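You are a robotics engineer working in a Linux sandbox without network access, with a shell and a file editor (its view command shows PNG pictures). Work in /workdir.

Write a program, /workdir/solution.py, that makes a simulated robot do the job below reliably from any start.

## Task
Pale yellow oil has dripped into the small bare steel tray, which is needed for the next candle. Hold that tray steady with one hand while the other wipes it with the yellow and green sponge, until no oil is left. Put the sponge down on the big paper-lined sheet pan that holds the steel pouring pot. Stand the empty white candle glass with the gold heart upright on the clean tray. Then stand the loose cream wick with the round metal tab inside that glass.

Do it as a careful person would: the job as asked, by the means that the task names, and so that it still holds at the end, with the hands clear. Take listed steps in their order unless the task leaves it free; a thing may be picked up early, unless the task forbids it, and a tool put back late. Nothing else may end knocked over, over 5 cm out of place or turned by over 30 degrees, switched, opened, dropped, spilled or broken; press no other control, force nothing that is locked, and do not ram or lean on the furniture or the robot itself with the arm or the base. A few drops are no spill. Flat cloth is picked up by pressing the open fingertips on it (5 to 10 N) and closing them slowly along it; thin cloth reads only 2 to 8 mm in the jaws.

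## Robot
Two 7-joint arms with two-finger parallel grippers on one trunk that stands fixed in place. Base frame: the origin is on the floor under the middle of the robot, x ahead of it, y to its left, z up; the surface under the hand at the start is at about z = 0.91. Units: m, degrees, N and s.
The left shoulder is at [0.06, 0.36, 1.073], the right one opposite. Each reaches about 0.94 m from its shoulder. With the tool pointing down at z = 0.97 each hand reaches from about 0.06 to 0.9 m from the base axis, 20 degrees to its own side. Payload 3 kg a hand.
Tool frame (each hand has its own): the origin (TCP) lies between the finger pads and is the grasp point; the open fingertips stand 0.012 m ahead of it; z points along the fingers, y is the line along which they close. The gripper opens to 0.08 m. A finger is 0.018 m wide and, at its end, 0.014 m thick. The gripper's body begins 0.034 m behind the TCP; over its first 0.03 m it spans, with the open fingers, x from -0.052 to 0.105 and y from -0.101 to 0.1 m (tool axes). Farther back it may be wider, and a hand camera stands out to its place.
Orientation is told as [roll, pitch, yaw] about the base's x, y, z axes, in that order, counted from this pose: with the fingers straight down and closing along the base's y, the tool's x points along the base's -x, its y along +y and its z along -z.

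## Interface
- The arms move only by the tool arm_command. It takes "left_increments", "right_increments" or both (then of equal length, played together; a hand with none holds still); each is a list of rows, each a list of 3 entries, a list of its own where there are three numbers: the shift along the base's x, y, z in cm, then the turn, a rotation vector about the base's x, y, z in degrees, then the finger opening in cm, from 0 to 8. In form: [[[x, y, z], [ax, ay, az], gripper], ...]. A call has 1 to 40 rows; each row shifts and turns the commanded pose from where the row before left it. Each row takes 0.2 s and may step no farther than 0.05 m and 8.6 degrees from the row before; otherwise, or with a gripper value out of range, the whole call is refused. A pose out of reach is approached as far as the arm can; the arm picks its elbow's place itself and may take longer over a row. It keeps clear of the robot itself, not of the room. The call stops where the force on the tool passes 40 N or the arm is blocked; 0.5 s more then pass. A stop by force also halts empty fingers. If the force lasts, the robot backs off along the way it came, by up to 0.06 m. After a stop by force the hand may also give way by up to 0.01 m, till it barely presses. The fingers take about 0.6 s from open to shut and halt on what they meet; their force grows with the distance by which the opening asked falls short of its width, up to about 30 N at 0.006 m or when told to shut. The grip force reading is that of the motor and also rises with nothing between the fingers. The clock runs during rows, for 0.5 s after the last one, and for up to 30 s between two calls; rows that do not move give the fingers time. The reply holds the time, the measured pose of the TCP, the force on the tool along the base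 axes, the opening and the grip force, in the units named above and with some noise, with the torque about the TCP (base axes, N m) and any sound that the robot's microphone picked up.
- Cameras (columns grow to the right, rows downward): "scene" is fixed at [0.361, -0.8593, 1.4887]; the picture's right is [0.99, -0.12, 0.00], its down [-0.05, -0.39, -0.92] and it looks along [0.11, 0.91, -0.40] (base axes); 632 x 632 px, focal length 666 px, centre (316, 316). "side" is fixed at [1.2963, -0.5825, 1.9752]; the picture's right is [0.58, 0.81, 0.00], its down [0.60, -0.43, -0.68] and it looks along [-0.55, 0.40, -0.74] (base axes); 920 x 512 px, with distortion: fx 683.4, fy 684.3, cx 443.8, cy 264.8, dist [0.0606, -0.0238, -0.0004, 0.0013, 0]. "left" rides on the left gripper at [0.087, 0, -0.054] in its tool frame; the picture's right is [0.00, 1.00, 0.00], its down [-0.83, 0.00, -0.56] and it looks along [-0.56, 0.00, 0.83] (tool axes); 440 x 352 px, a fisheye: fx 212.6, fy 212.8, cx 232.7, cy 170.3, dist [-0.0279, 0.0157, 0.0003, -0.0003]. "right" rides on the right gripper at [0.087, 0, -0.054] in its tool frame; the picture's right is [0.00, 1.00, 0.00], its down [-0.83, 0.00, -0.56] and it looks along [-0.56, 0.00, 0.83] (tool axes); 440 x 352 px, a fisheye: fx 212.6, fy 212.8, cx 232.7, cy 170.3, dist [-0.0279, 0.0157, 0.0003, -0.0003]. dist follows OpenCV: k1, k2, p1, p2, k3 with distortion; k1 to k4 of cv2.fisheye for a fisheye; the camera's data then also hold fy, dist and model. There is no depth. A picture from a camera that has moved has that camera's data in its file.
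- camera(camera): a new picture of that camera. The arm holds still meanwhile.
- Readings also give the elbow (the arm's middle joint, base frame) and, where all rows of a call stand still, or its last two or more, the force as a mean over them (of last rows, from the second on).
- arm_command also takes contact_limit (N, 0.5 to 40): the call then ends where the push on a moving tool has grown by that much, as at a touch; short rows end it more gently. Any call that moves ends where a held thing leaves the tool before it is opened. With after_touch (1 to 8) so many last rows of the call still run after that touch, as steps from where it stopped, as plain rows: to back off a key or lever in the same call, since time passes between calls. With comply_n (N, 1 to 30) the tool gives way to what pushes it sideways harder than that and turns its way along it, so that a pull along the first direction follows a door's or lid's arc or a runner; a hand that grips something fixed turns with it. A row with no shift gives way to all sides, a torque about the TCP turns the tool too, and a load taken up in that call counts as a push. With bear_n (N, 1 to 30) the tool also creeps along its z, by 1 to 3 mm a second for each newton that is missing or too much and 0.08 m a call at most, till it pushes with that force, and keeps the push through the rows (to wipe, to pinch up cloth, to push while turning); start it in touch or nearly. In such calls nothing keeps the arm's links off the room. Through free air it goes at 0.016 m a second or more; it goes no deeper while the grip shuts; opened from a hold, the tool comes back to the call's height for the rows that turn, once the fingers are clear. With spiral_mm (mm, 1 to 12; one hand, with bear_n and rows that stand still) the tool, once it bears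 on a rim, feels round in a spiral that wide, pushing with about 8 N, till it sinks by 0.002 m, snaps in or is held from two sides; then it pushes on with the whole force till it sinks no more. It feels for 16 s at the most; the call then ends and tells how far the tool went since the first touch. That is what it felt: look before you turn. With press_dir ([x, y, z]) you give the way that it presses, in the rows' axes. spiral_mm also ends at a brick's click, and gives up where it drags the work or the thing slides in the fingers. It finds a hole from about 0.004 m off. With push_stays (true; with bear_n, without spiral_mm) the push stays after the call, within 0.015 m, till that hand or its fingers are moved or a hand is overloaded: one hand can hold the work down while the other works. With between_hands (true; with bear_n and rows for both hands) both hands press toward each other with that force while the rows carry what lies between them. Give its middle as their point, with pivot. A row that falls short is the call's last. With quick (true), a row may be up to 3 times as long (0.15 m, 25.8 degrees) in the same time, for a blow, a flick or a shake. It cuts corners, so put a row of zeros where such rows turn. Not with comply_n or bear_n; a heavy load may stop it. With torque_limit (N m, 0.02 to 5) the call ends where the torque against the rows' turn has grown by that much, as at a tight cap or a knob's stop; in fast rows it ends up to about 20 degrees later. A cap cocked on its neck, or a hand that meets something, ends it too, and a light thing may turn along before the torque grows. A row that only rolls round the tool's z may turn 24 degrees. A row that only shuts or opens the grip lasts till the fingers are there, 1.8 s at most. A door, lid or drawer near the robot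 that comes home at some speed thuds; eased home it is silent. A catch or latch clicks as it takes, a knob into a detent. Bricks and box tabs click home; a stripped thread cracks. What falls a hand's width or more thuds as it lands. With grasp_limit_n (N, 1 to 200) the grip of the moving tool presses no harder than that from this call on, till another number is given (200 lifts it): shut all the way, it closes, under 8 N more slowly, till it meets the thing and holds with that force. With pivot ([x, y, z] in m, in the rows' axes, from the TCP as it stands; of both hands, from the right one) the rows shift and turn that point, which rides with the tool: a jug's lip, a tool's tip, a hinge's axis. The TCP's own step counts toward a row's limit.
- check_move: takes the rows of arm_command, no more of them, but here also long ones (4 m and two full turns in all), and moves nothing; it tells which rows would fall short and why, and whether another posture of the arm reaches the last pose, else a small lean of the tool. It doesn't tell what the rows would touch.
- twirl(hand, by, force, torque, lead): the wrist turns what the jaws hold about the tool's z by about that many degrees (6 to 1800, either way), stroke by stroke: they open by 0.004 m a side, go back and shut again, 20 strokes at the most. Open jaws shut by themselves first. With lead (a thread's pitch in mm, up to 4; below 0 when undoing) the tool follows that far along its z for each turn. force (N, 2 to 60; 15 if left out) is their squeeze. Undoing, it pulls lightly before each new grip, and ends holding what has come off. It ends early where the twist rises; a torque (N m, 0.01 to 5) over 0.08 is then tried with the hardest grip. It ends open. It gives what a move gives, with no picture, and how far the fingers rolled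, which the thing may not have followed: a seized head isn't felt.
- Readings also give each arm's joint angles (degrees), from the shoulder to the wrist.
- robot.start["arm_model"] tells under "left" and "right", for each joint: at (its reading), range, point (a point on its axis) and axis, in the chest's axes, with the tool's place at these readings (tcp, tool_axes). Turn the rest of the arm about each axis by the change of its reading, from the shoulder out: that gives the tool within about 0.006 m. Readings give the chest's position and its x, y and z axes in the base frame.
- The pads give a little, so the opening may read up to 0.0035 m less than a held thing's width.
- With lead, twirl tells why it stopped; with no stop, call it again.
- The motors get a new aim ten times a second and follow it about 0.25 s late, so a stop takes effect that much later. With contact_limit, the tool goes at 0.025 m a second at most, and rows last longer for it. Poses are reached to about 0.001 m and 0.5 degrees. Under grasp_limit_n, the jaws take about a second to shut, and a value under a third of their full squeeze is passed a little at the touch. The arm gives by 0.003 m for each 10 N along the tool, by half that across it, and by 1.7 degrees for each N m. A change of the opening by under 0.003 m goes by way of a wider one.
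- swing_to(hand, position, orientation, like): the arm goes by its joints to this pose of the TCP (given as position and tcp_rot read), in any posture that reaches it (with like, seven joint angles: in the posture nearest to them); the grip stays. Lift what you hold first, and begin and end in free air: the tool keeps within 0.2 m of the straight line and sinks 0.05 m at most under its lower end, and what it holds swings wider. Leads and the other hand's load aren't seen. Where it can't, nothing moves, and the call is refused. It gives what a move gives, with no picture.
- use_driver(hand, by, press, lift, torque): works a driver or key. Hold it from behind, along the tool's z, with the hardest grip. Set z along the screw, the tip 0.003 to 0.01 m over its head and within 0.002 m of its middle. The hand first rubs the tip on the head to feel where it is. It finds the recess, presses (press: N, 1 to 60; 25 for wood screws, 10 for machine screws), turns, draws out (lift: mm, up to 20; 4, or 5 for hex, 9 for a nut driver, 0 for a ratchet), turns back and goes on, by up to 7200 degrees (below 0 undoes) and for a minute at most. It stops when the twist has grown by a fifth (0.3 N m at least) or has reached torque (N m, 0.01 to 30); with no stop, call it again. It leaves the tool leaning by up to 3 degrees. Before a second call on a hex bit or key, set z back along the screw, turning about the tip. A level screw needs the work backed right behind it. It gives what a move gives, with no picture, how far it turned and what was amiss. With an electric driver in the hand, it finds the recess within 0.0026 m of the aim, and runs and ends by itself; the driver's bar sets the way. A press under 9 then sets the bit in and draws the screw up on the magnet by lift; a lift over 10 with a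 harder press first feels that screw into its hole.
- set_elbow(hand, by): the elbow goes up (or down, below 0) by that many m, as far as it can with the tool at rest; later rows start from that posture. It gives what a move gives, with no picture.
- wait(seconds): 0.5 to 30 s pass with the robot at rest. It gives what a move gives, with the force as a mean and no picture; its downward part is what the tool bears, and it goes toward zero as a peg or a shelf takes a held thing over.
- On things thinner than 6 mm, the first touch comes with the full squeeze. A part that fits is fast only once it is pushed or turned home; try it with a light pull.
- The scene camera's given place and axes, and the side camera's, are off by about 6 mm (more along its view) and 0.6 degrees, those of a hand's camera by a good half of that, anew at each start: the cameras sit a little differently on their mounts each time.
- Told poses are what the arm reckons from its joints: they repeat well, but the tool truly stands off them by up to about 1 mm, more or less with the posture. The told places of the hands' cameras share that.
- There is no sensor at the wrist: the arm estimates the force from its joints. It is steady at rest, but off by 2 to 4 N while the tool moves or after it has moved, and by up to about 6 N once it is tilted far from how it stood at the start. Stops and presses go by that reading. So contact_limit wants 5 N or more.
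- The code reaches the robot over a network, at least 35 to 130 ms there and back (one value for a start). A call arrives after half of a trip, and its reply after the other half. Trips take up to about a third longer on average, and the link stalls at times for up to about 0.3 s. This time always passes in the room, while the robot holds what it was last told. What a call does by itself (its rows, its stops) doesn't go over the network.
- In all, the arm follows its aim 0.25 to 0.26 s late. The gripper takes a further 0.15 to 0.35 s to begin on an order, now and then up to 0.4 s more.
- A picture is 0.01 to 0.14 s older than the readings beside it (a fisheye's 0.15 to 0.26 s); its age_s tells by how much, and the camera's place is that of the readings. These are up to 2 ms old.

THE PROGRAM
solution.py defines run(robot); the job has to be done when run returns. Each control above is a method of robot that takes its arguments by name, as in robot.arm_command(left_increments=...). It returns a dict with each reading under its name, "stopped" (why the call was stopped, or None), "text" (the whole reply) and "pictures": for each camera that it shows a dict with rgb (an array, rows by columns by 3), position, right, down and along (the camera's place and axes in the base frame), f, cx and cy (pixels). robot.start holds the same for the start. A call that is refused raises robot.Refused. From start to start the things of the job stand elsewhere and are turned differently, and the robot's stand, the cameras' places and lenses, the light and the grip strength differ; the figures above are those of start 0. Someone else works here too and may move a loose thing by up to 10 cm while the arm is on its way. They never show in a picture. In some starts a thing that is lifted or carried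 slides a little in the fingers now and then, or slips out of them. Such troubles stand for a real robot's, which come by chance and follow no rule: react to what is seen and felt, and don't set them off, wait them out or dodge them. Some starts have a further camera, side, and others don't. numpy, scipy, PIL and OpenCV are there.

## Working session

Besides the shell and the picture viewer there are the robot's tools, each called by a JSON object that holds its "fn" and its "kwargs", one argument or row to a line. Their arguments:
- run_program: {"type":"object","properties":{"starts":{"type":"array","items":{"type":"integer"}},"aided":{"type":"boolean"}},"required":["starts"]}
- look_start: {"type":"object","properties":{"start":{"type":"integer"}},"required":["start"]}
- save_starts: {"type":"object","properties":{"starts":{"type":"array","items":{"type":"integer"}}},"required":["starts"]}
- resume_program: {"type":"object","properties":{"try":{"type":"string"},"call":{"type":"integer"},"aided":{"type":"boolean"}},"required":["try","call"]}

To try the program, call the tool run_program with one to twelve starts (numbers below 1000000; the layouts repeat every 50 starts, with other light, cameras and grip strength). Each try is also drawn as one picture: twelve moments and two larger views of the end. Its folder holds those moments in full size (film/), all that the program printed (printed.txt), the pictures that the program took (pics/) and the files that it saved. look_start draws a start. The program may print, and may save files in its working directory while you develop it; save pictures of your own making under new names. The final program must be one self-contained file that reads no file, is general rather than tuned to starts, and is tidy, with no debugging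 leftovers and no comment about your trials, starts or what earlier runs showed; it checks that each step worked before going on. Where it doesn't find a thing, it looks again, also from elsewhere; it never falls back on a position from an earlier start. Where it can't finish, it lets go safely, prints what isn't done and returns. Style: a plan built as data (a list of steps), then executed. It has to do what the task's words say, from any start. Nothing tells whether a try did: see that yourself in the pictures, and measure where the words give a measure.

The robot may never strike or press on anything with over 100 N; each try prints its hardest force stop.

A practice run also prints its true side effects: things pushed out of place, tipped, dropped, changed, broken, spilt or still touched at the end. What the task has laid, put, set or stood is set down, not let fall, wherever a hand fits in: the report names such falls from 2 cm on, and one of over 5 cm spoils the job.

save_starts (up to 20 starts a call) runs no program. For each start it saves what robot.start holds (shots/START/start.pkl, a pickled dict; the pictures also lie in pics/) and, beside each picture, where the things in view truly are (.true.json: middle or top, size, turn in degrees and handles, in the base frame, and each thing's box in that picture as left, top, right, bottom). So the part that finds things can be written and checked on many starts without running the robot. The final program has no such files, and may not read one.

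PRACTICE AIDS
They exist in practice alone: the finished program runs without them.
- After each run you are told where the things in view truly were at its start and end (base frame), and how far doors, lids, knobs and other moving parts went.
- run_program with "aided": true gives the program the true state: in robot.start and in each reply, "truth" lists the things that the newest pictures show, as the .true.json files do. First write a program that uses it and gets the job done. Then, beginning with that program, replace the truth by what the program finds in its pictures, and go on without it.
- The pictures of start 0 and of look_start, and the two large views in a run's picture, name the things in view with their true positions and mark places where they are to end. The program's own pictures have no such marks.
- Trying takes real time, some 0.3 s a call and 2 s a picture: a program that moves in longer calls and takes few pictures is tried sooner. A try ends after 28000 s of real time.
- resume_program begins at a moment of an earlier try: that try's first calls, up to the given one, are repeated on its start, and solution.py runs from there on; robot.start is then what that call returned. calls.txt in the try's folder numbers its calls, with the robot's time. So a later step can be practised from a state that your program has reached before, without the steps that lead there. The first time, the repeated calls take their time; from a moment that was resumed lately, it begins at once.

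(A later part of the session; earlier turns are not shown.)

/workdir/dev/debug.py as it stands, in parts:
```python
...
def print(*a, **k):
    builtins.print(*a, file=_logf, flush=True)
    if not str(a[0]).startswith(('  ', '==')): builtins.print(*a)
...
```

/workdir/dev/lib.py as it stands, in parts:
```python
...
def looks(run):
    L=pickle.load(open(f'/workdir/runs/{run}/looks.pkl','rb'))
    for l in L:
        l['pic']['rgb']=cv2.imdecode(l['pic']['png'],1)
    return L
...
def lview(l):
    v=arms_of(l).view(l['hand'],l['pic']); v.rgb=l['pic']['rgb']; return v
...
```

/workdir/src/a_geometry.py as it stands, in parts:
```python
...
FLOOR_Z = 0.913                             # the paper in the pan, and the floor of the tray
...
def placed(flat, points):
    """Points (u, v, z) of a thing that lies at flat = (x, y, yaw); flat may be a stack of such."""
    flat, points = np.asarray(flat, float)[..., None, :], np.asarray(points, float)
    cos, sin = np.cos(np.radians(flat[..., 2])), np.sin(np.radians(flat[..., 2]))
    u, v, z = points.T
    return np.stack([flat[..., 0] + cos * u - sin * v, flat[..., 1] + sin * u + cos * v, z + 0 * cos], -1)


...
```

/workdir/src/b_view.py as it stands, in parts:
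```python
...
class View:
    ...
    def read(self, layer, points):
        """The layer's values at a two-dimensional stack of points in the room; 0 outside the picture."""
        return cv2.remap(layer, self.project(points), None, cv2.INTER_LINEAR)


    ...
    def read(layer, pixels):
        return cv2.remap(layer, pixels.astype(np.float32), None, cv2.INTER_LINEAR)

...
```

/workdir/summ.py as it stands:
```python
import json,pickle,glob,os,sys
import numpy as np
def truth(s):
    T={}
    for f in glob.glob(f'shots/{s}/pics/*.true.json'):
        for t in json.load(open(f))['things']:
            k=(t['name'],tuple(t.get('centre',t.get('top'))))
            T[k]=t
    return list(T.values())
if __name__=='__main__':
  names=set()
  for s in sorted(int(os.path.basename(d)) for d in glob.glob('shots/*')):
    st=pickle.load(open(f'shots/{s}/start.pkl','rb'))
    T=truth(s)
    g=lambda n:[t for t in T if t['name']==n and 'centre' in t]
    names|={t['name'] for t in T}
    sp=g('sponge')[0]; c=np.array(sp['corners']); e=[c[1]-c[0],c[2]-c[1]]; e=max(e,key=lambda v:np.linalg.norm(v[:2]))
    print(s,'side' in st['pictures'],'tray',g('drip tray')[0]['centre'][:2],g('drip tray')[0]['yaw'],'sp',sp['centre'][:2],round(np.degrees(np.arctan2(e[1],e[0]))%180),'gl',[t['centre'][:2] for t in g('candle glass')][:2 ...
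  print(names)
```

```bash
cd /workdir && ls; ls runs | tail -30; cat dev/lib.py dev/debug.py dev/brief.py dev/pics.py dev/mkresume.py dev/t14.py
```

```text
build.sh
dev
log.txt
pics
runs
shots
solution.py
src
start0
summ.py
015_start4
015_start5
015_start6
015_start8
015_start9
016_start8
017_start9
018_start9
019_start9
020_start1
020_start10
020_start11
020_start12
020_start13
020_start14
020_start15
020_start16
021_start17
021_start18
021_start19
021_start20
021_start21
021_start22
021_start23
021_start24
021_start25
021_start26
021_start27
021_start28
022_start19
import sys,glob,time,json,os; sys.path[:0]=['/workdir','/workdir/dev']
from summ import truth; from io_ import load; from mont import mont
for f in sorted(glob.glob('/workdir/src/[a-d]_*.py')): exec(compile(open(f).read(),f,'exec'))
def thing(T,name): return [t for t in T if t['name']==name and 'centre' in t]
def spyaw(sp):
    k=np.array(sp['corners']); return bearing(max([k[1]-k[0],k[2]-k[1]],key=lambda v:length(v[:2])))
import pickle
def start_views(s):
    S=pickle.load(open(f'/workdir/shots/{s}/start.pkl','rb')); V={}
    P={h:Pose(S[h+'_position'],*S[h+'_tcp_rot'][::-1]) for h in HANDS}
    for h in HANDS:
        f=finger_balls(0.08); f[:,:3]=P[h].position+f[:,:3]@P[h].axes.T
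        V[h]=View(S['pictures'][h],white_of(S['pictures'][h]),np.vstack([f,arm_balls(OTHER[h],P[OTHER[h]],0.08)])); V[h].rgb=S['pictures'][h]['rgb']
    return V
def show(layer): return ((np.clip(layer,-1,1)+1)*127).astype(np.uint8)
def run_view(run,name,start=None):
    p=load(f'/workdir/runs/{run}/pics/{name}'); h=name.split('_')[1]
    w=white_of(load(f"/workdir/runs/{start or run}/pics/000_{h}"))
    v=View(p,w); v.rgb=p['rgb']; return v
def draw_wick(v,w,im=None,col=(255,0,0)):
    im=v.rgb[...,::-1].copy() if im is None else im
    if w is None: return im
    for q in v.project(np.vstack([w.position+wick_shape(np.linspace(0,WICK_LENGTH,12))@w.axes.T,w.position+TAB_RADIUS*heading(np.arange(0,360,45))@w.axes.T])): cv2.circle(im,tuple(np.rint(q).astype(int)),1,col,-1)
    return im
def looks(run):
    L=pickle.load(open(f'/workdir/runs/{run}/looks.pkl','rb'))
    for l in L:
        l['pic']['rgb']=cv2.imdecode(l['pic']['png'],1)
    return L
class FakeRobot:
    pass
def arms_of(l):
    a=Arms.__new__(Arms); a.readings=l['readings']; a.white=l['white']; a.load=l['load']; a.opening=l['opening']; return a
def lview(l):
    v=arms_of(l).view(l['hand'],l['pic']); v.rgb=l['pic']['rgb']; return v
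def ltruth(l,name):
    return thing(l['pic'].get('truth') or l['readings'].get('truth') or [],name)


# ---- development logging
import pickle, traceback, builtins
_logf = open('log.txt', 'w')
def print(*a, **k):
    builtins.print(*a, file=_logf, flush=True)
    if not str(a[0]).startswith(('  ', '==')): builtins.print(*a)
LOG = dict(step='', looks=[], job=None, n=0)
def _r(v, k=3): return np.round(np.asarray(v, float), k).tolist()
def _truth(T):
    out = []
    for t in T or []:
        if 'centre' in t and t['name'] in ('sponge', 'drip tray', 'tabbed wick', 'candle glass'):
            out.append('%s%s y%s t%s' % (t['name'].split()[-1][:2], t['centre'], t.get('yaw', t.get('top_z')), t.get('tilt', '')))
    return ' '.join(out)
_play0 = Arms._play
def _play(self, tracks, rest, **o):
    try:
        return _play0(self, tracks, rest, **o)
    finally:
        L = self.readings
        for h, tr in tracks.items():
            if len(tr) > 1 or len(tracks) == 1:
                print('   %6.1f %s n%d' % (L['time_s'], h[0], len(tr) - 1), L[h + '_position'], _r(self.pose(h).angles, 0), 'e%.1f' % (1000 * length(self.pose(h).position - tr[-1].position)),
                      'F', L[h + '_wrist_force'], 'w', L[h + '_grip_width'], L[h + '_finger_force'], 'q', [int(q) for q in L[h + '_joint angles']], list(o)[:1] or '', (L['stopped'] or '').replace('the force on the tool changed by as much as was asked','touch').replace("; the commanded pose now lies on the row's line",''),
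                      [l for l in L['text'].split('\n') if 'sound' in l] or '')
Arms._play = _play
_view0 = Arms.view
def _view(self, hand, picture):
    v = _view0(self, hand, picture); v.n = len(LOG['looks'])
    p = {k: x for k, x in picture.items() if k != 'rgb'}; p['png'] = cv2.imencode('.png', picture['rgb'])[1]
    j = LOG['job']
    LOG['looks'].append(dict(hand=hand, pic=p, step=LOG['step'], load=dict(self.load), white=self.white, opening=dict(self.opening),
        readings={k: x for k, x in self.readings.items() if k not in ('pictures', 'arm_model')},
        job={k: (tuple(x) if isinstance(x, Frame) else x) for k, x in vars(j).items() if k in ('pan', 'tray', 'sponge', 'glass', 'wick', 'held_wick')}))
    return v
Arms.view = _view
def _show(x):
    if isinstance(x, Frame): return 'tab%s z%s x%s mid%s' % (_r(x.position, 4), _r(x.axes[:, 2], 2), _r(x.axes[:, 0], 2), _r(x.position + x.axes @ [0.004, 0, 0.0755], 4))
    if isinstance(x, tuple): return ' '.join(str(_show(y)) for y in x)
    if isinstance(x, np.ndarray): return _r(x, 4) if x.ndim == 1 else '%d pts %s' % (len(x), _r(x.mean(0)) if len(x) else '')
    return x if x is None else round(x, 3)
def _logged(name, fitter):
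    f = globals()[name]
    def g(views, *a, **k):
        out = f(views, *a, **k); globals()[name].__dict__.update(f.__dict__)
        fit = getattr(globals().get(fitter), 'fit', '')
        print('  >', name, [v.n for v in views], _show(out), 'fit', _r(fit, 2) if fit != '' else '', ('in ' + _show(a[0]) + ' T' + str([(t['centre'], t['tilt']) for t in LOG['looks'][-1]['readings'].get('truth') or [] if t['name'] == 'tabbed wick'])) if name == 'refit_wick' else '')
        return out
    globals()[name] = g
for _n, _f in (('find_sponge', 'find_pattern'), ('find_tray', 'find_pattern'), ('find_pan', 'find_pattern'), ('find_oil', ''), ('find_glass', 'find_glass'), ('find_lying_wick', 'find_lying_wick'), ('refit_wick', ''), ('find_wick_in_glass', 'find_wick_in_glass')):
    _logged(_n, _f)
def _step(f):
    def g(job):
        LOG['step'] = f.__name__; print('== %s t=%.1f' % (f.__name__, job.arms.readings['time_s']), _truth(job.arms.readings.get('truth'))); return f(job)
    return g
PLAN = [s._replace(steps=[_step(f) for f in s.steps]) for s in PLAN]
ENDING = ENDING._replace(steps=[_step(f) for f in ENDING.steps])
_init0 = Job.__init__
def _init(self, robot): _init0(self, robot); LOG['job'] = self
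Job.__init__ = _init
_run0 = run
def run(robot):
    try: _run0(robot)
    except Exception: print(traceback.format_exc())
    finally:
        print('END t', LOG['job'].arms.readings['time_s']); pickle.dump(LOG['looks'], open('looks.pkl', 'wb'))
import sys,re
# usage: brief.py RUN [from-step] : compact log
import os
p=f'/workdir/runs/{sys.argv[1]}/'
t=open(p+('log.txt' if os.path.exists(p+'log.txt') else 'printed.txt')).read()
if len(sys.argv)>2: t=t[t.index('== '+sys.argv[2]):]
if len(sys.argv)>3 and '== '+sys.argv[3] in t: t=t[:t.index('== '+sys.argv[3])]
for l in t.split('\n'):
    l=re.sub(r" q \[[^\]]*\]",'',l); l=l.replace("['contact_limit']",'CL').replace(', ',',').replace('.0,',',').replace('.0]',']'); l=re.sub(r' +',' ',l)
    print(l[:250])
from lib import *
# pics.py RUN:k ... : montage of looks with the expected held wick drawn
ims=[]
for a in sys.argv[1:]:
    run,k=a.split(':'); l=looks(run)[int(k)]; v=lview(l); im=cv2.resize(v.rgb[...,::-1],None,fx=1.4,fy=1.4)
    for h in HANDS:
        if l['load'][h]=='wick':
            w=carried(Frame(*l['job']['held_wick']),arms_of(l).pose(h))
            for q in v.project(w.position+wick_shape(np.linspace(0,WICK_LENGTH,8))@w.axes.T): cv2.circle(im,tuple(np.rint(q*1.4).astype(int)),2,(255,0,0),-1)
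    cv2.putText(im,a,(5,20),0,0.6,(0,255,255),2); ims.append(im)
while len(ims)%3: ims.append(0*ims[0])
cv2.imwrite('/tmp/m.png',np.vstack([np.hstack(ims[i:i+3]) for i in range(0,len(ims),3)]))
"""mkresume.py RUN LOOK BODYFILE : builds solution.py that starts from the state at that look; prints the call number."""
from lib import *
import subprocess
run,k,body=sys.argv[1],int(sys.argv[2]),sys.argv[3]
l=looks(run)[k]
def lit(x):
    if x is None: return 'None'
    if isinstance(x,tuple): return 'Frame(%s, %s)'%(lit(x[0]),lit(x[1]))
    return 'np.array(%r)'%np.asarray(x).tolist()
src='''
def resumed(robot):
    robot.start['pictures'] = {h: robot.camera(camera=h)['pictures'][h] for h in HANDS}
    job = Job(robot)
    job.arms.white = {%s}
    job.arms.load, job.arms.opening = %r, %r
%s
    return job
'''%(', '.join('%r: %s'%(h,lit(w)) for h,w in l['white'].items()),l['load'],l['opening'],'\n'.join('    job.%s = %s'%(n,lit(x)) for n,x in l['job'].items()))
open('/tmp/extra.py','w').write(src+open(body).read()+'\n_run0 = lambda robot: body(resumed(robot))\n')
subprocess.run(['/workdir/build.sh','/tmp/extra.py'])
t=l['readings']['time_s']
print([c for c in open(f'/workdir/runs/{run}/calls.txt').read().split('\n') if f' {t:.1f} s' in c], l['step'])
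from lib import *
def tray_top(l,tray):
    v=lview(l); step=0.0004
    cells=grid((-0.1,0.1,-0.07,0.07),step)
    pts=placed(tray,raised(cells,FLOOR_Z).reshape(-1,3)).reshape(cells.shape[:2]+(3,))
    return cv2.remap(v.rgb[...,::-1].copy(),v.project(pts),None,cv2.INTER_CUBIC)
if __name__=='__main__':
  rows=[]
  for run in sys.argv[1:]:
    L=looks(run); a=[l for l in L if l['step']=='hold_tray'][-1]; b=[l for l in L if l['step']=='check_tray_clean']
    b=min(b,key=lambda l:l['pic']['position'][2])
    rows.append(np.vstack([tray_top(a,b['job']['tray']),tray_top(b,b['job']['tray'])]))
  cv2.imwrite('/tmp/m.png',np.hstack(rows))
```

```bash
cd /workdir && cat dev/x_ho.py; cat build.sh; cat dev/sub.py
```

```text
def body(job):
    arms = job.arms
    wick = carried(job.held_wick, arms.pose('right')); grip = tip_grip(wick)
    def tell(tag):
        L = arms.readings
        print('ho', tag, 'L', L['left_grip_width'], L['left_finger_force'], 'R', L['right_grip_width'], L['right_finger_force'], 'F', _r(np.array(L['left_wrist_force']) @ arms.pose('left').axes, 1), 'dp', _r(1000 * (arms.pose('left').position - P.position) @ P.axes, 1), L['stopped'] or '')
    def tr():
        r = arms.robot.camera(camera='left'); print('   truth', [(t['centre'], t['tilt'], t['yaw']) for t in r.get('truth') if t['name'] == 'tabbed wick'])
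    arms.load['right'] = None
    for mode in ('open', 'limit'):
        arms._play({'right': [arms.pose('right')]}, 3, grasp_limit_n=12 if mode == 'open' else 8)
        for off in (0, 0.003, -0.003, 0.006, -0.006):
            P = grip.shifted(off * grip.axes[:, 1])
            arms.go('left', P.backed(0.03), P, step=0.016); P = arms.pose('left'); tell((mode, off, 'before'))
            arms.opening['left'] = 0.0005 if mode == 'open' else 0
            arms._play({'left': [arms.pose('left')]}, 2, **({} if mode == 'open' else dict(grasp_limit_n=7))); tell('shut')
            arms.opening['left'] = 0.04; arms._play({'left': [arms.pose('left')]}, 2); arms.look('left'); tr()
#!/bin/bash
cd /workdir
if [ "$1" = final ]; then cat src/[a-e]_*.py | grep -vE '^\s+find_[a-z_]+\.(fit|stain) = ' > solution.py; else cat src/[a-e]_*.py dev/debug.py $1 > solution.py; fi
python -c "import solution" && wc -l solution.py
def sub(p,*pairs):
    s=open('/workdir/'+p).read()
    for a,b in pairs:
        assert s.count(a)==1,(p,a,s.count(a))
        s=s.replace(a,b)
    open('/workdir/'+p,'w').write(s)
def between(p,a,b,new):
    s=open('/workdir/'+p).read(); i=s.index(a); j=s.index(b,i+1) if b else len(s)
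    open('/workdir/'+p,'w').write(s[:i]+new+s[j:])
```

```bash
cd /workdir && python dev/brief.py 021_start20 hold_tray | head -70; cd dev; python - <<'E'
from lib import *
L=looks('021_start20')
print([(i,l['step'],l['hand']) for i,l in enumerate(L)])
E
```

```text
== hold_tray t=13.4 
 16.2 l n10 [0.3889,0.1592,1.0965] [-32,-18,-0] e1.3 F [1.1,0,-0.9] w 0.0399 0.1 
 16.2 r n4 [0.4206,-0.1447,1.0404] [149,-18,-0] e0.8 F [0.4,0.5,-0.4] w 0.0416 5.6 
 17.8 l n3 [0.3467,0.1838,1.0175] [-31,-18,-0] e0.8 F [-0.9,-1.2,-0.7] w 0.0399 0.2 
 17.8 r n1 [0.4194,-0.1445,1.0403] [149,-18,-0] e0.9 F [0.8,0,0] w 0.0416 5.5 
 > find_tray [5,6] [0.4126,0.1444,148.6184] fit 0.84 
 > find_tray [6] [0.413,0.1392,149.0693] fit 0.85 
 > find_oil [5,6] 89 pts [-0.031,0.001] 0.321 fit 
 20.2 l n5 [0.3049,0.2109,1.047] [-31,-18,0] e0.8 F [-1.6,-0.5,-1.1] w 0.0399 0.0 
 20.2 r n1 [0.4203,-0.1461,1.0397] [149,-18,0] e0.7 F [0.4,0.2,-0.8] w 0.0416 6.3 
 > find_oil [5,6,7] 89 pts [-0.031,0.001] 0.463 fit 
 21.9 l n4 [0.3478,0.1835,0.945] [-32,-18,-0] e0.5 F [-0.4,0.8,1.1] w 0.0399 0.1 
 21.9 r n1 [0.4202,-0.1455,1.0396] [149,-18,-0] e0.5 F [0.4,-1.2,0] w 0.0416 5.9 
 23.8 l n7 [0.3479,0.1836,0.9286] [-32,-18,-0] e8.6 F [-0.1,0.8,3.7] w 0.0403 0.8 CL stopped in row 6 (left hand): touch,as far along as the tool got 
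 25.5 l n0 [0.348,0.1836,0.9284] [-32,-18,0] e0.2 F [-2.7,1.2,13.5] w 0.0399 0.0 ['bear_n'] 
== wipe_tray t=25.5 
 28.3 r n11 [0.4384,0.1286,0.9565] [149,-18,-0] e0.6 F [1.1,-1.2,0.8] w 0.0416 5.8 
 30.1 r n6 [0.4394,0.129,0.9418] [149,-18,-0] e7.9 F [0.2,-1.2,2.2] w 0.0416 6.4 CL stopped in row 6 (right hand): touch,as far along as the tool got 
 31.7 r n0 [0.4394,0.1287,0.9394] [149,-18,-0] e2.4 F [0.2,-0.8,4.8] w 0.042 7.1 ['bear_n'] 
 35.5 r n16 [0.433,0.1037,0.9367] [149,-18,0] e3.0 F [-2.4,2,6.2] w 0.042 6.5 ['bear_n'] 
 40.5 r n22 [0.4407,0.1261,0.9371] [148,-18,0] e3.2 F [0.4,-2.2,5.5] w 0.042 7.0 ['bear_n'] 
 41.6 r n3 [0.4711,0.1093,0.9945] [149,-18,0] e3.4 F [1,-0.4,-0.5] w 0.0416 6.2 
== check_tray_clean t=41.6 
 44.0 l n3 [0.3476,0.1843,1.0139] [-32,-18,-0] e3.1 F [-0.7,0,-1.4] w 0.0399 0.0 
 44.0 r n8 [0.4206,-0.1453,1.0401] [148,-18,-0] e0.7 F [0.1,-0.5,0.2] w 0.0416 5.8 
 45.5 l n3 [0.3901,0.1584,1.0971] [-31,-18,-0] e0.6 F [-0.5,2.8,2.8] w 0.0399 0.1 
 45.5 r n1 [0.4206,-0.1462,1.0399] [148,-18,0] e0.9 F [0.8,-0.2,0.3] w 0.0416 5.7 
 > find_tray [8,9] [0.41,0.1412,148.6703] fit 0.83 
 > find_tray [9] [0.4156,0.1422,148.5698] fit 0.8 
 > find_oil [8,9] 0 pts 0.0 fit 
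 47.3 l n4 [0.3052,0.2098,1.0464] [-32,-18,0] e0.7 F [-1.3,-0.1,0.5] w 0.0399 0.0 
 47.3 r n1 [0.42,-0.1485,1.0398] [148,-18,0] e0.4 F [1.1,-0.8,0.5] w 0.0416 5.4 
 > find_oil [8,9,10] 0 pts 0.402 fit 
wipe the oil out of the tray: glare hides too much of the tray's floor
== take_sponge t=47.3 
== hold_tray t=47.3 
 48.6 l n2 [0.3448,0.1803,1.0168] [-32,-18,-0] e0.5 F [-0.3,3,1.4] w 0.0399 0.0 
 48.6 r n1 [0.4197,-0.1494,1.0399] [148,-18,0] e0.7 F [0.1,-0.3,-0.4] w 0.0416 5.5 
 50.1 l n3 [0.3879,0.1558,1.0974] [-31,-18,0] e1.2 F [-2,0.6,-1.2] w 0.0399 0.1 
 50.1 r n1 [0.4204,-0.1484,1.0401] [149,-18,0] e0.6 F [0.7,-0.5,-1] w 0.0416 6.0 
 > find_tray [11,12] [0.4098,0.141,148.5246] fit 0.83 
 > find_tray [12] [0.4108,0.141,148.8533] fit 0.8 
 > find_oil [11,12] 0 pts 0.288 fit 
 52.0 l n4 [0.3023,0.2064,1.047] [-31,-18,0] e0.3 F [-0.4,1.2,3] w 0.0399 0.0 
 52.0 r n1 [0.4199,-0.1492,1.04] [148,-18,0] e0.2 F [0.7,0.2,-0.4] w 0.0416 5.9 
 > find_oil [11,12,13] 0 pts 0.541 fit 
 53.7 l n4 [0.3452,0.1798,0.9444] [-32,-18,-0] e1.1 F [-0.8,1,1.9] w 0.0399 0.0 
 55.6 l n7 [0.3451,0.1806,0.9282] [-31,-18,-0] e8.2 F [-1.3,0.8,1.9] w 0.0399 0.1 CL stopped in row 7 (left hand): touch,as far along as the tool got 
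 57.3 l n0 [0.3453,0.1806,0.9281] [-32,-18,0] e0.2 F [-3.3,2.6,12] w 0.0399 0.2 ['bear_n'] 
== wipe_tray t=57.3 
 60.1 r n11 [0.4359,0.1244,0.9569] [148,-18,0] e0.7 F [0.4,-0.6,-0.1] w 0.0416 5.7 
 61.9 r n6 [0.4357,0.1253,0.9421] [149,-18,-0] e8.1 F [1,-1.7,2.2] w 0.0416 5.9 CL stopped in row 6 (right hand): touch,as far along as the tool got 
 63.5 r n0 [0.4358,0.1256,0.9401] [149,-18,-0] e2.0 F [0.3,-1.6,4.9] w 0.042 6.6 ['bear_n'] 
 67.2 r n16 [0.4304,0.1,0.9368] [149,-18,-0] e3.5 F [-1.1,0.2,6.8] w 0.042 7.1 ['bear_n'] 
 72.2 r n22 [0.4377,0.1237,0.9363] [148,-18,0] e2.4 F [0.4,-3.3,5.9] w 0.042 6.9 ['bear_n'] 
 73.6 r n4 [0.4692,0.1051,0.9941] [149,-18,0] e3.1 F [0.1,0.1,0.2] w 0.0416 5.6 
== check_tray_clean t=73.6 
 75.9 l n3 [0.3444,0.1808,1.0134] [-31,-18,0] e3.6 F [2.6,1,1.1] w 0.0399 0.0 
 75.9 r n8 [0.4197,-0.1488,1.0404] [148,-18,0] e0.5 F [-0.1,0.3,-1] w 0.0416 5.6 
 77.4 l n3 [0.3879,0.1551,1.0974] [-31,-18,0] e0.7 F [-1.4,0.7,-1.1] w 0.0399 0.0 
 77.4 r n1 [0.421,-0.149,1.0402] [148,-18,0] e1.0 F [-0.3,0,-0.7] w 0.0416 5.7 
 > find_tray [14,15] [0.4101,0.1403,148.8268] fit 0.83 
 > find_tray [15] [0.4137,0.1382,148.9889] fit 0.81 
 > find_oil [14,15] 0 pts 0.622 fit 
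 79.2 l n4 [0.3021,0.2067,1.0469] [-32,-18,0] e0.3 F [-0.9,0.2,3.5] w 0.0399 0.1 
 79.2 r n1 [0.4196,-0.1503,1.0395] [148,-18,0] e0.8 F [0.9,0.1,-0.1] w 0.0416 5.8 
 > find_oil [14,15,16] 0 pts 0.636 fit 
wipe the oil out of the tray: glare hides too much of the tray's floor
== take_sponge t=79.2 
== hold_tray t=79.2 
[(0, 'survey', 'left'), (1, 'survey', 'right'), (2, 'survey', 'left'), (3, 'survey', 'right'), (4, 'take_sponge', 'right'), (5, 'hold_tray', 'left'), (6, 'hold_tray', 'left'), (7, 'hold_tray', 'left'), (8, 'check_tray_clean', 'left'), (9, 'check_tray_clean', 'left'), (10, 'check_tray_clean', 'left'), (11, 'hold_tray', 'left'), (12, 'hold_tray', 'left'), (13, 'hold_tray', 'left'), (14, 'check_tray_clean', 'left'), (15, 'check_tray_clean', 'left'), (16, 'check_tray_clean', 'left'), (17, 'hold_tray', 'left'), (18, 'hold_tray', 'left'), (19, 'hold_tray', 'left'), (20, 'check_tray_clean', 'left'), (21, 'check_tray_clean', 'left'), (22, 'check_tray_clean', 'left'), (23, 'hold_tray', 'left'), (24, 'hold_tray', 'left'), (25, 'hold_tray', 'left'), (26, 'check_tray_clean', 'left'), (27, 'check_tray_clean', 'left'), (28, 'check_tray_clean', 'left')]Exception ignored on flushing sys.stdout:
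BrokenPipeError: [Errno 32] Broken pipe
```

```bash
cd /workdir/dev; python pics.py 021_start20:5 021_start20:6 021_start20:7 021_start20:8 021_start20:9 021_start20:10
```

```text
(no output)
```

View /tmp/m.png

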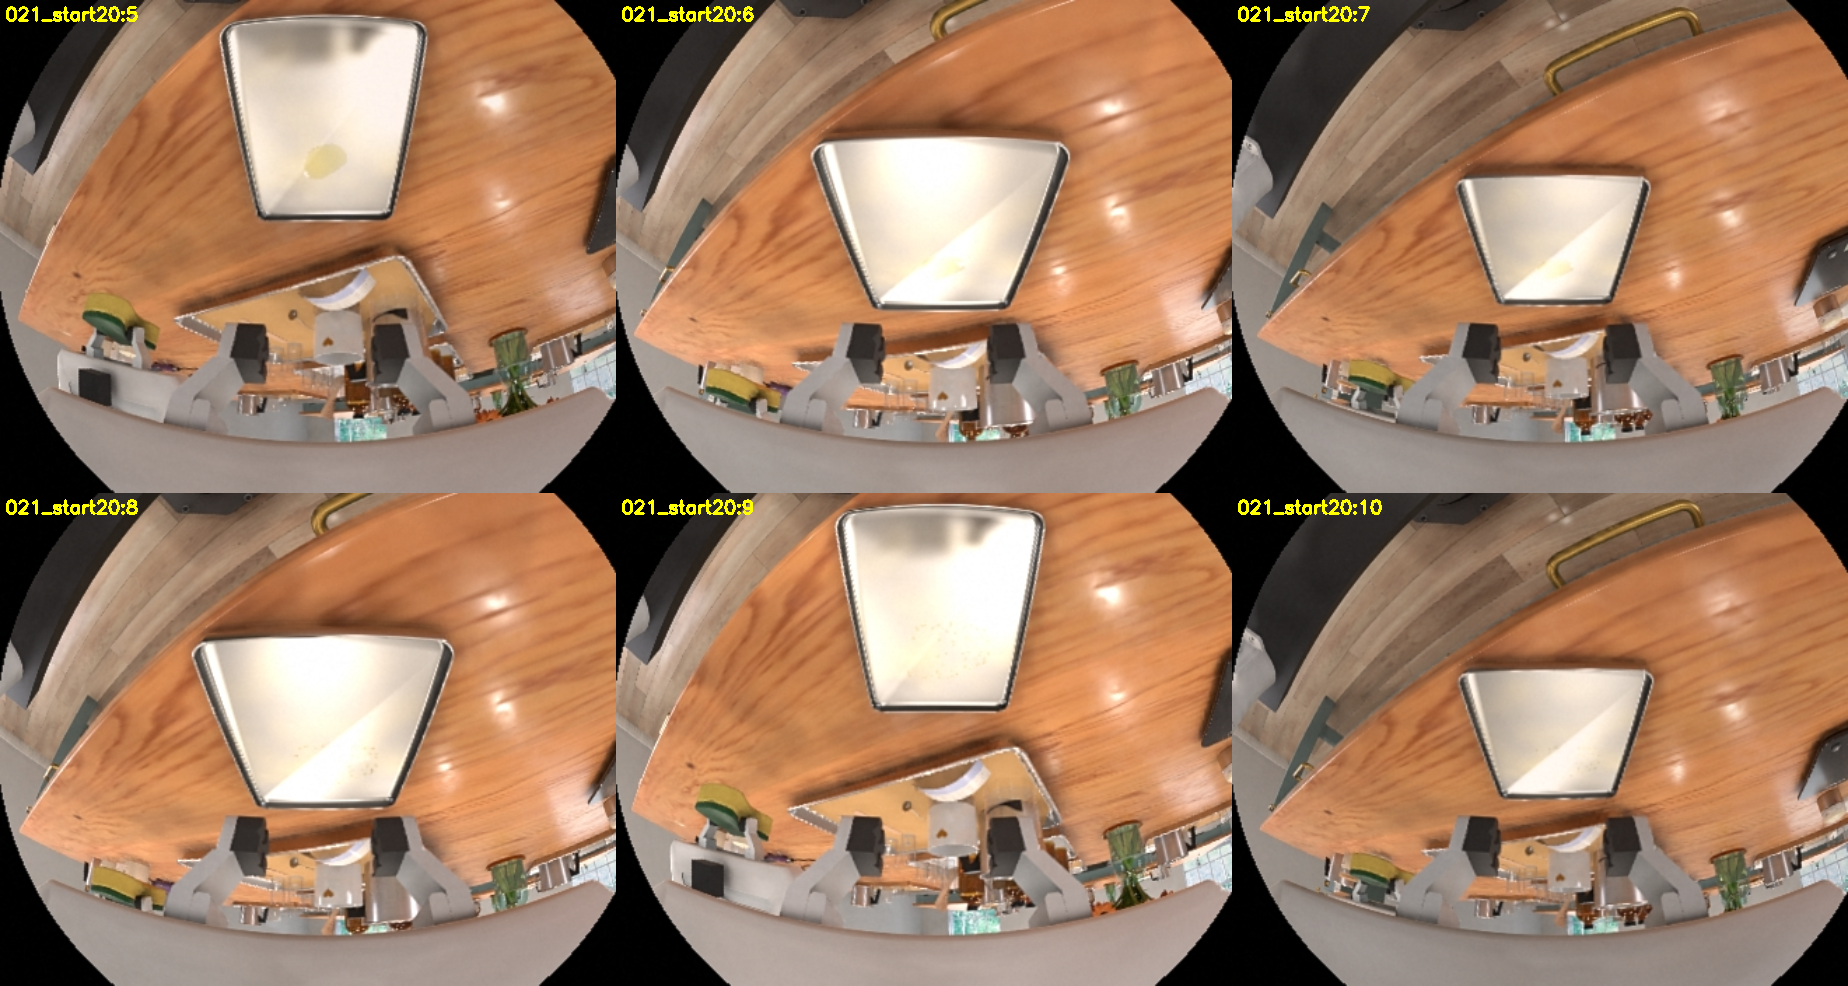

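```bash
cd /workdir/dev; python - <<'E'
from lib import *
L=looks('021_start20')
for k in (0,1,2,5,6,7,9):
    l=L[k]; v=lview(l); tray=np.array([0.4126,0.1444,148.6])
    print(k, 'white',l['white'][l['hand']], 'cam',np.round(v.position,2))
    for u in (-0.07,-0.05,-0.031,-0.01,0.02,0.05):
        pts=placed(tray,[[u,vv,FLOOR_Z] for vv in (-0.04,-0.02,0,0.02,0.04)])[None]
        print('   ',u, v.read(v.rgb,pts)[0].tolist())
E
python pics.py 021_start20:0 021_start20:1 021_start20:2
```

```text
0 white [181. 169. 162.] cam [0.48 0.22 1.31]
    -0.07 [[207, 192, 176], [201, 187, 172], [206, 190, 170], [200, 184, 167], [183, 170, 156]]
    -0.05 [[206, 191, 175], [210, 193, 172], [200, 182, 148], [208, 188, 160], [205, 187, 161]]
    -0.031 [[212, 195, 175], [190, 175, 151], [194, 174, 127], [203, 183, 153], [200, 181, 158]]
    -0.01 [[210, 194, 171], [201, 184, 162], [190, 174, 155], [192, 177, 159], [193, 178, 159]]
    0.02 [[202, 186, 165], [200, 183, 162], [201, 184, 163], [0, 0, 0], [0, 0, 0]]
    0.05 [[0, 0, 0], [0, 0, 0], [0, 0, 0], [0, 0, 0], [0, 0, 0]]
1 white [160. 150. 144.] cam [ 0.52 -0.27  1.27]
    -0.07 [[142, 140, 136], [136, 137, 134], [141, 142, 138], [142, 142, 140], [141, 143, 143]]
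    -0.05 [[141, 140, 135], [138, 136, 129], [138, 136, 127], [138, 137, 127], [175, 176, 171]]
    -0.031 [[145, 142, 134], [131, 128, 121], [126, 120, 91], [153, 148, 128], [168, 167, 157]]
    -0.01 [[143, 140, 129], [121, 118, 104], [102, 97, 76], [90, 88, 81], [56, 56, 52]]
    0.02 [[0, 0, 0], [0, 0, 0], [0, 0, 1], [1, 1, 0], [0, 0, 0]]
    0.05 [[0, 0, 0], [0, 0, 0], [2, 1, 1], [0, 0, 0], [0, 0, 0]]
2 white [181. 169. 162.] cam [0.29 0.23 1.21]
    -0.07 [[255, 244, 227], [255, 240, 224], [255, 241, 223], [251, 234, 214], [241, 226, 209]]
    -0.05 [[255, 246, 228], [255, 247, 225], [255, 239, 212], [251, 231, 201], [247, 227, 199]]
    -0.031 [[255, 251, 231], [255, 240, 220], [241, 220, 164], [255, 255, 221], [241, 222, 192]]
    -0.01 [[255, 253, 233], [254, 239, 215], [239, 223, 195], [254, 238, 216], [227, 210, 189]]
    0.02 [[255, 244, 223], [248, 233, 208], [254, 252, 232], [248, 230, 208], [217, 200, 182]]
    0.05 [[242, 227, 209], [254, 246, 231], [248, 233, 219], [232, 217, 199], [216, 200, 180]]
5 white [181. 169. 162.] cam [0.3  0.21 1.12]
    -0.07 [[219, 203, 185], [223, 208, 192], [226, 210, 194], [224, 209, 188], [206, 192, 177]]
    -0.05 [[228, 213, 195], [240, 223, 201], [239, 220, 196], [232, 211, 184], [245, 225, 199]]
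    -0.031 [[243, 226, 205], [239, 224, 208], [227, 207, 152], [248, 227, 187], [248, 229, 203]]
    -0.01 [[254, 239, 222], [252, 236, 215], [235, 218, 194], [238, 220, 196], [242, 225, 206]]
    0.02 [[255, 245, 237], [254, 242, 225], [249, 232, 211], [236, 219, 196], [233, 217, 200]]
    0.05 [[255, 245, 238], [254, 243, 235], [243, 229, 216], [226, 210, 195], [226, 210, 190]]
6 white [181. 169. 162.] cam [0.26 0.24 1.04]
    -0.07 [[240, 222, 205], [234, 218, 202], [255, 255, 248], [255, 255, 255], [255, 255, 255]]
    -0.05 [[245, 227, 210], [255, 244, 220], [255, 255, 255], [255, 255, 255], [252, 236, 209]]
    -0.031 [[247, 230, 206], [255, 246, 227], [255, 254, 225], [255, 255, 248], [255, 236, 205]]
    -0.01 [[248, 231, 204], [253, 253, 236], [254, 254, 252], [255, 242, 215], [247, 228, 205]]
    0.02 [[246, 227, 202], [255, 255, 251], [255, 251, 227], [255, 248, 225], [243, 225, 205]]
    0.05 [[243, 224, 205], [255, 240, 223], [253, 254, 243], [254, 255, 240], [252, 235, 214]]
7 white [181. 169. 162.] cam [0.22 0.26 1.07]
    -0.07 [[218, 202, 186], [224, 210, 194], [255, 246, 232], [254, 254, 246], [254, 254, 247]]
    -0.05 [[227, 210, 193], [250, 233, 212], [254, 253, 242], [255, 255, 248], [234, 217, 193]]
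    -0.031 [[234, 216, 195], [252, 237, 220], [254, 252, 209], [255, 251, 235], [230, 210, 181]]
    -0.01 [[241, 223, 200], [255, 248, 232], [255, 254, 233], [235, 217, 190], [214, 199, 177]]
    0.02 [[247, 229, 208], [254, 253, 241], [240, 222, 200], [230, 213, 188], [204, 190, 173]]
    0.05 [[253, 239, 221], [244, 228, 211], [236, 221, 207], [219, 205, 190], [202, 187, 171]]
9 white [181. 169. 162.] cam [0.3  0.21 1.12]
    -0.07 [[242, 225, 205], [250, 233, 216], [254, 238, 218], [253, 235, 212], [231, 216, 198]]
    -0.05 [[253, 237, 218], [255, 249, 223], [255, 247, 220], [255, 239, 208], [255, 249, 220]]
    -0.031 [[251, 248, 216], [255, 251, 228], [255, 249, 224], [255, 255, 220], [255, 255, 227]]
    -0.01 [[255, 255, 248], [255, 255, 240], [255, 248, 226], [255, 247, 220], [255, 252, 230]]
    0.02 [[253, 253, 254], [255, 255, 255], [255, 255, 238], [255, 247, 221], [253, 240, 220]]
    0.05 [[255, 255, 255], [255, 255, 255], [255, 255, 242], [253, 236, 219], [253, 235, 212]]
```

View /tmp/m.png

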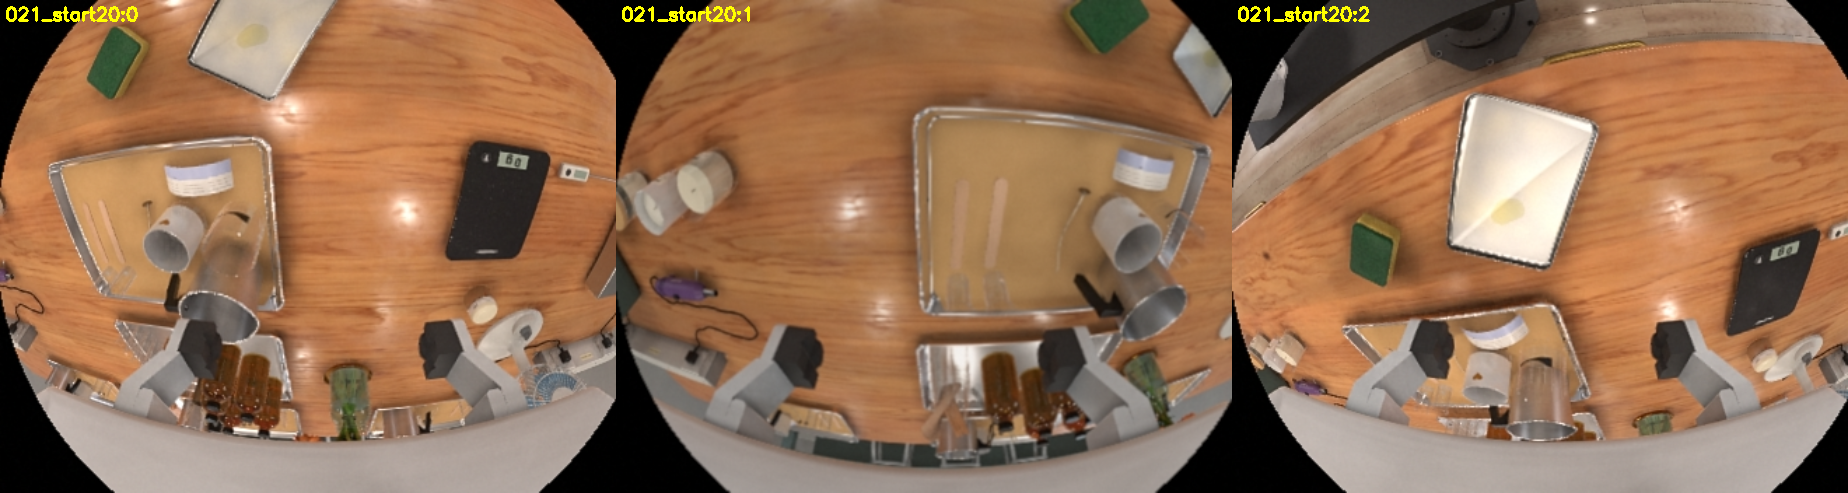

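```bash
cd /workdir; sed -n '/== take_sponge/,$p' runs/021_start24/log.txt | cut -c1-260 | head -60; grep -n "" runs/021_start24/calls.txt | sed -n 18,30p | cut -c1-300; ls runs/021_start24 runs/021_start24/film
```

```text
== take_sponge t=3.3 
      8.2 l n11 [0.4504, -0.1893, 1.0367] [12.0, -18.0, 0.0] e0.6 F [-1.1, 0.0, 0.4] w 0.08 0.0 q [32, 23, 29, 97, -33, 60, 88]   
      8.2 r n14 [0.3798, -0.5002, 1.2197] [45.0, 0.0, 0.0] e0.4 F [1.3, 1.4, -0.2] w 0.08 0.1 q [-5, -38, -13, 131, -8, 86, -60]   
  > find_sponge [4] [0.4495, -0.192, 11.3228] fit 0.8 
      9.4 l n2 [0.4496, -0.1916, 0.9636] [11.0, -18.0, 0.0] e0.7 F [0.3, 0.6, 1.4] w 0.08 0.0 q [34, 28, 27, 100, -37, 53, 92]   
     11.4 l n7 [0.4498, -0.1921, 0.9366] [11.0, -18.0, -0.0] e0.5 F [-0.7, 0.2, 2.0] w 0.08 0.1 q [34, 30, 26, 100, -39, 51, 93] ['contact_limit']  
     12.9 l n0 [0.4494, -0.1921, 0.9375] [11.0, -18.0, -0.0] e1.0 F [-0.3, -0.6, 4.0] w 0.0431 6.5 q [34, 30, 26, 100, -39, 51, 93]   
     13.9 l n2 [0.4503, -0.1922, 0.9865] [11.0, -18.0, -0.0] e1.0 F [0.8, -0.1, -0.4] w 0.0428 5.9 q [34, 26, 27, 99, -35, 55, 90]   
== hold_tray t=13.9 
     18.1 r n17 [0.5396, 0.1434, 1.0969] [172.0, -18.0, 0.0] e1.5 F [0.0, -1.5, 0.6] w 0.04 0.1 q [37, 37, 8, 60, 9, 94, -127]   
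     18.1 l n17 [0.4801, 0.4368, 1.0402] [7.0, -18.0, 0.0] e0.6 F [-0.7, 0.2, -1.1] w 0.0428 5.3 q [5, -27, -17, 156, -12, 32, 5]   
     19.6 r n3 [0.5911, 0.1325, 1.0168] [172.0, -18.0, 0.0] e1.4 F [0.6, 0.3, 0.4] w 0.04 0.1 q [34, 46, 7, 55, 7, 90, -131]   
     19.6 l n1 [0.4802, 0.4364, 1.04] [7.0, -18.0, 0.0] e0.3 F [0.3, 0.2, 0.0] w 0.0428 5.5 q [5, -27, -17, 156, -12, 33, 5]   
  > find_tray [5, 6] [0.517, 0.1486, 6.9559] fit 0.74 
  > find_tray [6] [0.5162, 0.1486, 6.9151] fit 0.68 
  > find_oil [5, 6] 288 pts [-0.035, 0.002] 1.0 fit  
     21.1 r n2 [0.5782, 0.1344, 0.9454] [157.0, -18.0, -0.0] e1.3 F [0.8, -1.8, 0.2] w 0.04 0.0 q [36, 42, 5, 73, 13, 72, -121]   
     21.1 l n1 [0.4802, 0.4386, 1.0399] [7.0, -18.0, 0.0] e0.2 F [-0.8, -1.3, 0.8] w 0.0428 5.7 q [5, -27, -17, 156, -12, 33, 4]   
     23.3 r n7 [0.5799, 0.1341, 0.9284] [157.0, -18.0, -0.0] e8.4 F [0.9, -1.5, 1.8] w 0.04 0.1 q [36, 44, 5, 73, 13, 71, -122] ['contact_limit'] stopped in row 7 (right hand): touch, as far along as the tool got 
     25.1 r n0 [0.58, 0.1344, 0.9282] [157.0, -18.0, 0.0] e0.4 F [0.3, -1.8, 11.7] w 0.0406 0.5 q [36, 44, 5, 73, 12, 71, -122] ['bear_n']  
== wipe_tray t=25.1 
     28.0 l n12 [0.4807, 0.1435, 0.9592] [7.0, -18.0, 0.0] e3.9 F [-1.2, 0.8, 0.7] w 0.0428 5.9 q [9, -7, 19, 150, -19, 23, 52]   
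     30.1 l n7 [0.4837, 0.1447, 0.9408] [7.0, -18.0, -0.0] e6.8 F [-0.6, -0.2, 2.8] w 0.0431 6.1 q [7, -4, 19, 150, -24, 20, 56] ['contact_limit'] stopped in row 7 (left hand): touch, as far along as the tool got 
     31.7 l n0 [0.4834, 0.145, 0.9394] [7.0, -18.0, -0.0] e1.5 F [-0.6, 0.1, 5.1] w 0.0431 6.0 q [7, -4, 19, 150, -25, 20, 56] ['bear_n']  
     33.2 l n14 [0.4836, 0.1356, 0.9388] [7.0, -18.0, -0.0] e33.3 F [-1.8, 1.2, 4.3] w 0.0431 5.8 q [-11, -4, 39, 149, -22, 20, 55] ['bear_n']  
wipe the oil out of the tray: the left hand fell short of its goal
     35.0 r n6 [0.5798, 0.1335, 1.0335] [157.0, -18.0, 0.0] e6.6 F [1.4, -0.7, 0.6] w 0.04 0.0 q [35, 39, 6, 65, 11, 83, -118]   
== take_sponge t=35.0 
== hold_tray t=35.0 
     38.2 r n12 [0.5794, 0.1348, 1.017] [157.0, -18.0, 0.0] e0.8 F [1.7, -1.8, 0.6] w 0.04 0.0 q [35, 40, 6, 66, 11, 81, -119]   
     38.2 l n10 [0.4799, 0.4389, 1.0389] [7.0, -18.0, 0.0] e1.1 F [-0.9, 0.5, 0.0] w 0.0428 5.4 q [-9, -26, -1, 156, 0, 32, -4]   
     39.6 r n3 [0.5299, 0.1447, 1.0966] [157.0, -18.0, -0.0] e1.2 F [1.0, -1.2, 0.4] w 0.04 0.1 q [36, 31, 8, 71, 12, 85, -114]   
     39.6 l n1 [0.4803, 0.4383, 1.0394] [7.0, -18.0, -0.0] e0.8 F [-0.8, 0.9, 0.6] w 0.0428 5.8 q [-9, -26, -1, 156, 0, 32, -4]   
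  > find_tray [7, 8] [0.5172, 0.1458, 6.7324] fit 0.71 
  > find_tray [8] [0.5095, 0.1523, 7.3658] fit 0.71 
  > find_oil [7, 8] 0 pts  0.992 fit  
     41.9 r n5 [0.5807, 0.1313, 0.9443] [157.0, -18.0, 0.0] e1.4 F [0.9, -2.1, -0.1] w 0.04 0.0 q [35, 43, 6, 72, 12, 73, -121]   
     41.9 l n1 [0.4802, 0.4359, 1.0406] [7.0, -18.0, -0.0] e0.6 F [0.1, 0.7, 0.4] w 0.0428 5.9 q [-8, -26, -1, 156, 0, 32, -4]   
     43.9 r n7 [0.5795, 0.1319, 0.9282] [157.0, -18.0, 0.0] e8.3 F [1.2, -0.9, 1.4] w 0.04 0.1 q [35, 43, 6, 73, 12, 71, -121] ['contact_limit'] stopped in row 7 (right hand): touch, as far along as the tool got 
     45.6 r n0 [0.5798, 0.1318, 0.9281] [157.0, -18.0, 0.0] e0.3 F [-1.7, -3.1, 11.0] w 0.04 0.3 q [35, 43, 6, 74, 12, 70, -121] ['bear_n']  
== wipe_tray t=45.6 
     48.8 l n12 [0.4836, 0.1426, 0.9564] [7.0, -18.0, -0.0] e1.0 F [-1.1, 0.9, 1.1] w 0.0428 5.3 q [-11, -8, 39, 150, -13, 22, 47]   
     50.6 l n6 [0.4841, 0.1415, 0.9415] [7.0, -18.0, -0.0] e7.5 F [0.2, 1.2, 1.6] w 0.0428 6.6 q [-13, -5, 41, 150, -19, 20, 52] ['contact_limit'] stopped in row 6 (left hand): touch, as far along as the tool got 
     52.1 l n0 [0.4844, 0.1416, 0.9392] [7.0, -18.0, -0.0] e2.3 F [-1.1, 1.5, 5.2] w 0.0431 6.2 q [-13, -4, 41, 150, -20, 19, 53] ['bear_n']  
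     53.7 l n14 [0.4851, 0.1327, 0.9379] [7.0, -18.0, 0.0] e34.0 F [-1.8, 0.7, 4.8] w 0.0431 6.6 q [-35, -6, 65, 149, -14, 19, 50] ['bear_n']  
wipe the oil out of the tray: the left hand fell short of its goal
     55.5 r n6 [0.5798, 0.1308, 1.0335] [156.0, -18.0, 0.0] e6.5 F [1.5, -1.7, -0.3] w 0.04 0.1 q [34, 39, 7, 66, 11, 82, -118]   
== take_sponge t=55.5 
== hold_tray t=55.5 
     58.7 r n12 [0.5793, 0.1313, 1.0174] [157.0, -18.0, 0.0] e0.6 F [0.6, -0.2, 1.1] w 0.04 0.0 q [34, 39, 7, 68, 11, 80, -119]   
     58.7 l n10 [0.4803, 0.4364, 1.0396] [7.0, -18.0, 0.0] e0.8 F [-0.6, 0.0, -0.3] w 0.0428 5.6 q [-21, -27, 11, 156, 11, 32, -12]   
     60.2 r n3 [0.5313, 0.1426, 1.097] [156.0, -18.0, 0.0] e0.4 F [0.4, -0.5, -0.1] w 0.04 0.1 q [35, 31, 9, 70, 11, 86, -114]   
     60.2 l n1 [0.4798, 0.436, 1.0402] [6.0, -18.0, 0.0] e0.3 F [-0.2, 0.4, -0.5] w 0.0428 6.1 q [-21, -27, 11, 156, 11, 32, -12]   
  > find_tray [9, 10] [0.5166, 0.1497, 7.0397] fit 0.7 
  > find_tray [10] [0.509, 0.1527, 7.361] fit 0.71 
  > find_oil [9, 10] 0 pts  0.991 fit  
     62.3 r n5 [0.5785, 0.1355, 0.9444] [157.0, -18.0, 0.0] e0.9 F [1.7, -1.3, 0.8] w 0.04 0.2 q [34, 43, 7, 72, 11, 73, -121]   
     62.3 l n1 [0.4803, 0.4394, 1.0392] [7.0, -18.0, -0.0] e0.9 F [0.2, 0.4, 0.5] w 0.0428 6.4 q [-21, -26, 11, 156, 11, 33, -12]   
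     64.2 r n7 [0.5792, 0.135, 0.9281] [157.0, -18.0, -0.0] e8.1 F [-0.1, -1.5, 1.1] w 0.04 0.0 q [34, 44, 7, 73, 11, 71, -121] ['contact_limit'] stopped in row 7 (right hand): touch, as far along as the tool got 
     66.0 r n0 [0.5792, 0.1353, 0.928] [157.0, -18.0, 0.0] e0.3 F [-1.9, -2.3, 12.1] w 0.0406 1.3 q [34, 44, 7, 73, 11, 71, -121] ['bear_n']  
18:18 30.1 s arm_command
19:19 31.7 s arm_command
20:20 33.2 s arm_command
21:21 35.0 s arm_command
22:22 38.2 s arm_command
23:23 38.2 s camera
24:24 39.6 s arm_command
25:25 39.7 s camera
26:26 41.9 s arm_command
27:27 43.9 s arm_command
28:28 45.6 s arm_command
29:29 48.8 s arm_command
30:30 50.6 s arm_command
runs/021_start24:
calls.txt
film
film.png
log.txt
looks.pkl
pics
printed.txt
solution.py

runs/021_start24/film:
00_0s.png
01_14s.png
02_20s.png
03_30s.png
04_44s.png
05_51s.png
06_64s.png
07_71s.png
08_84s.png
09_96s.png
10_103s.png
11_115s.png
```

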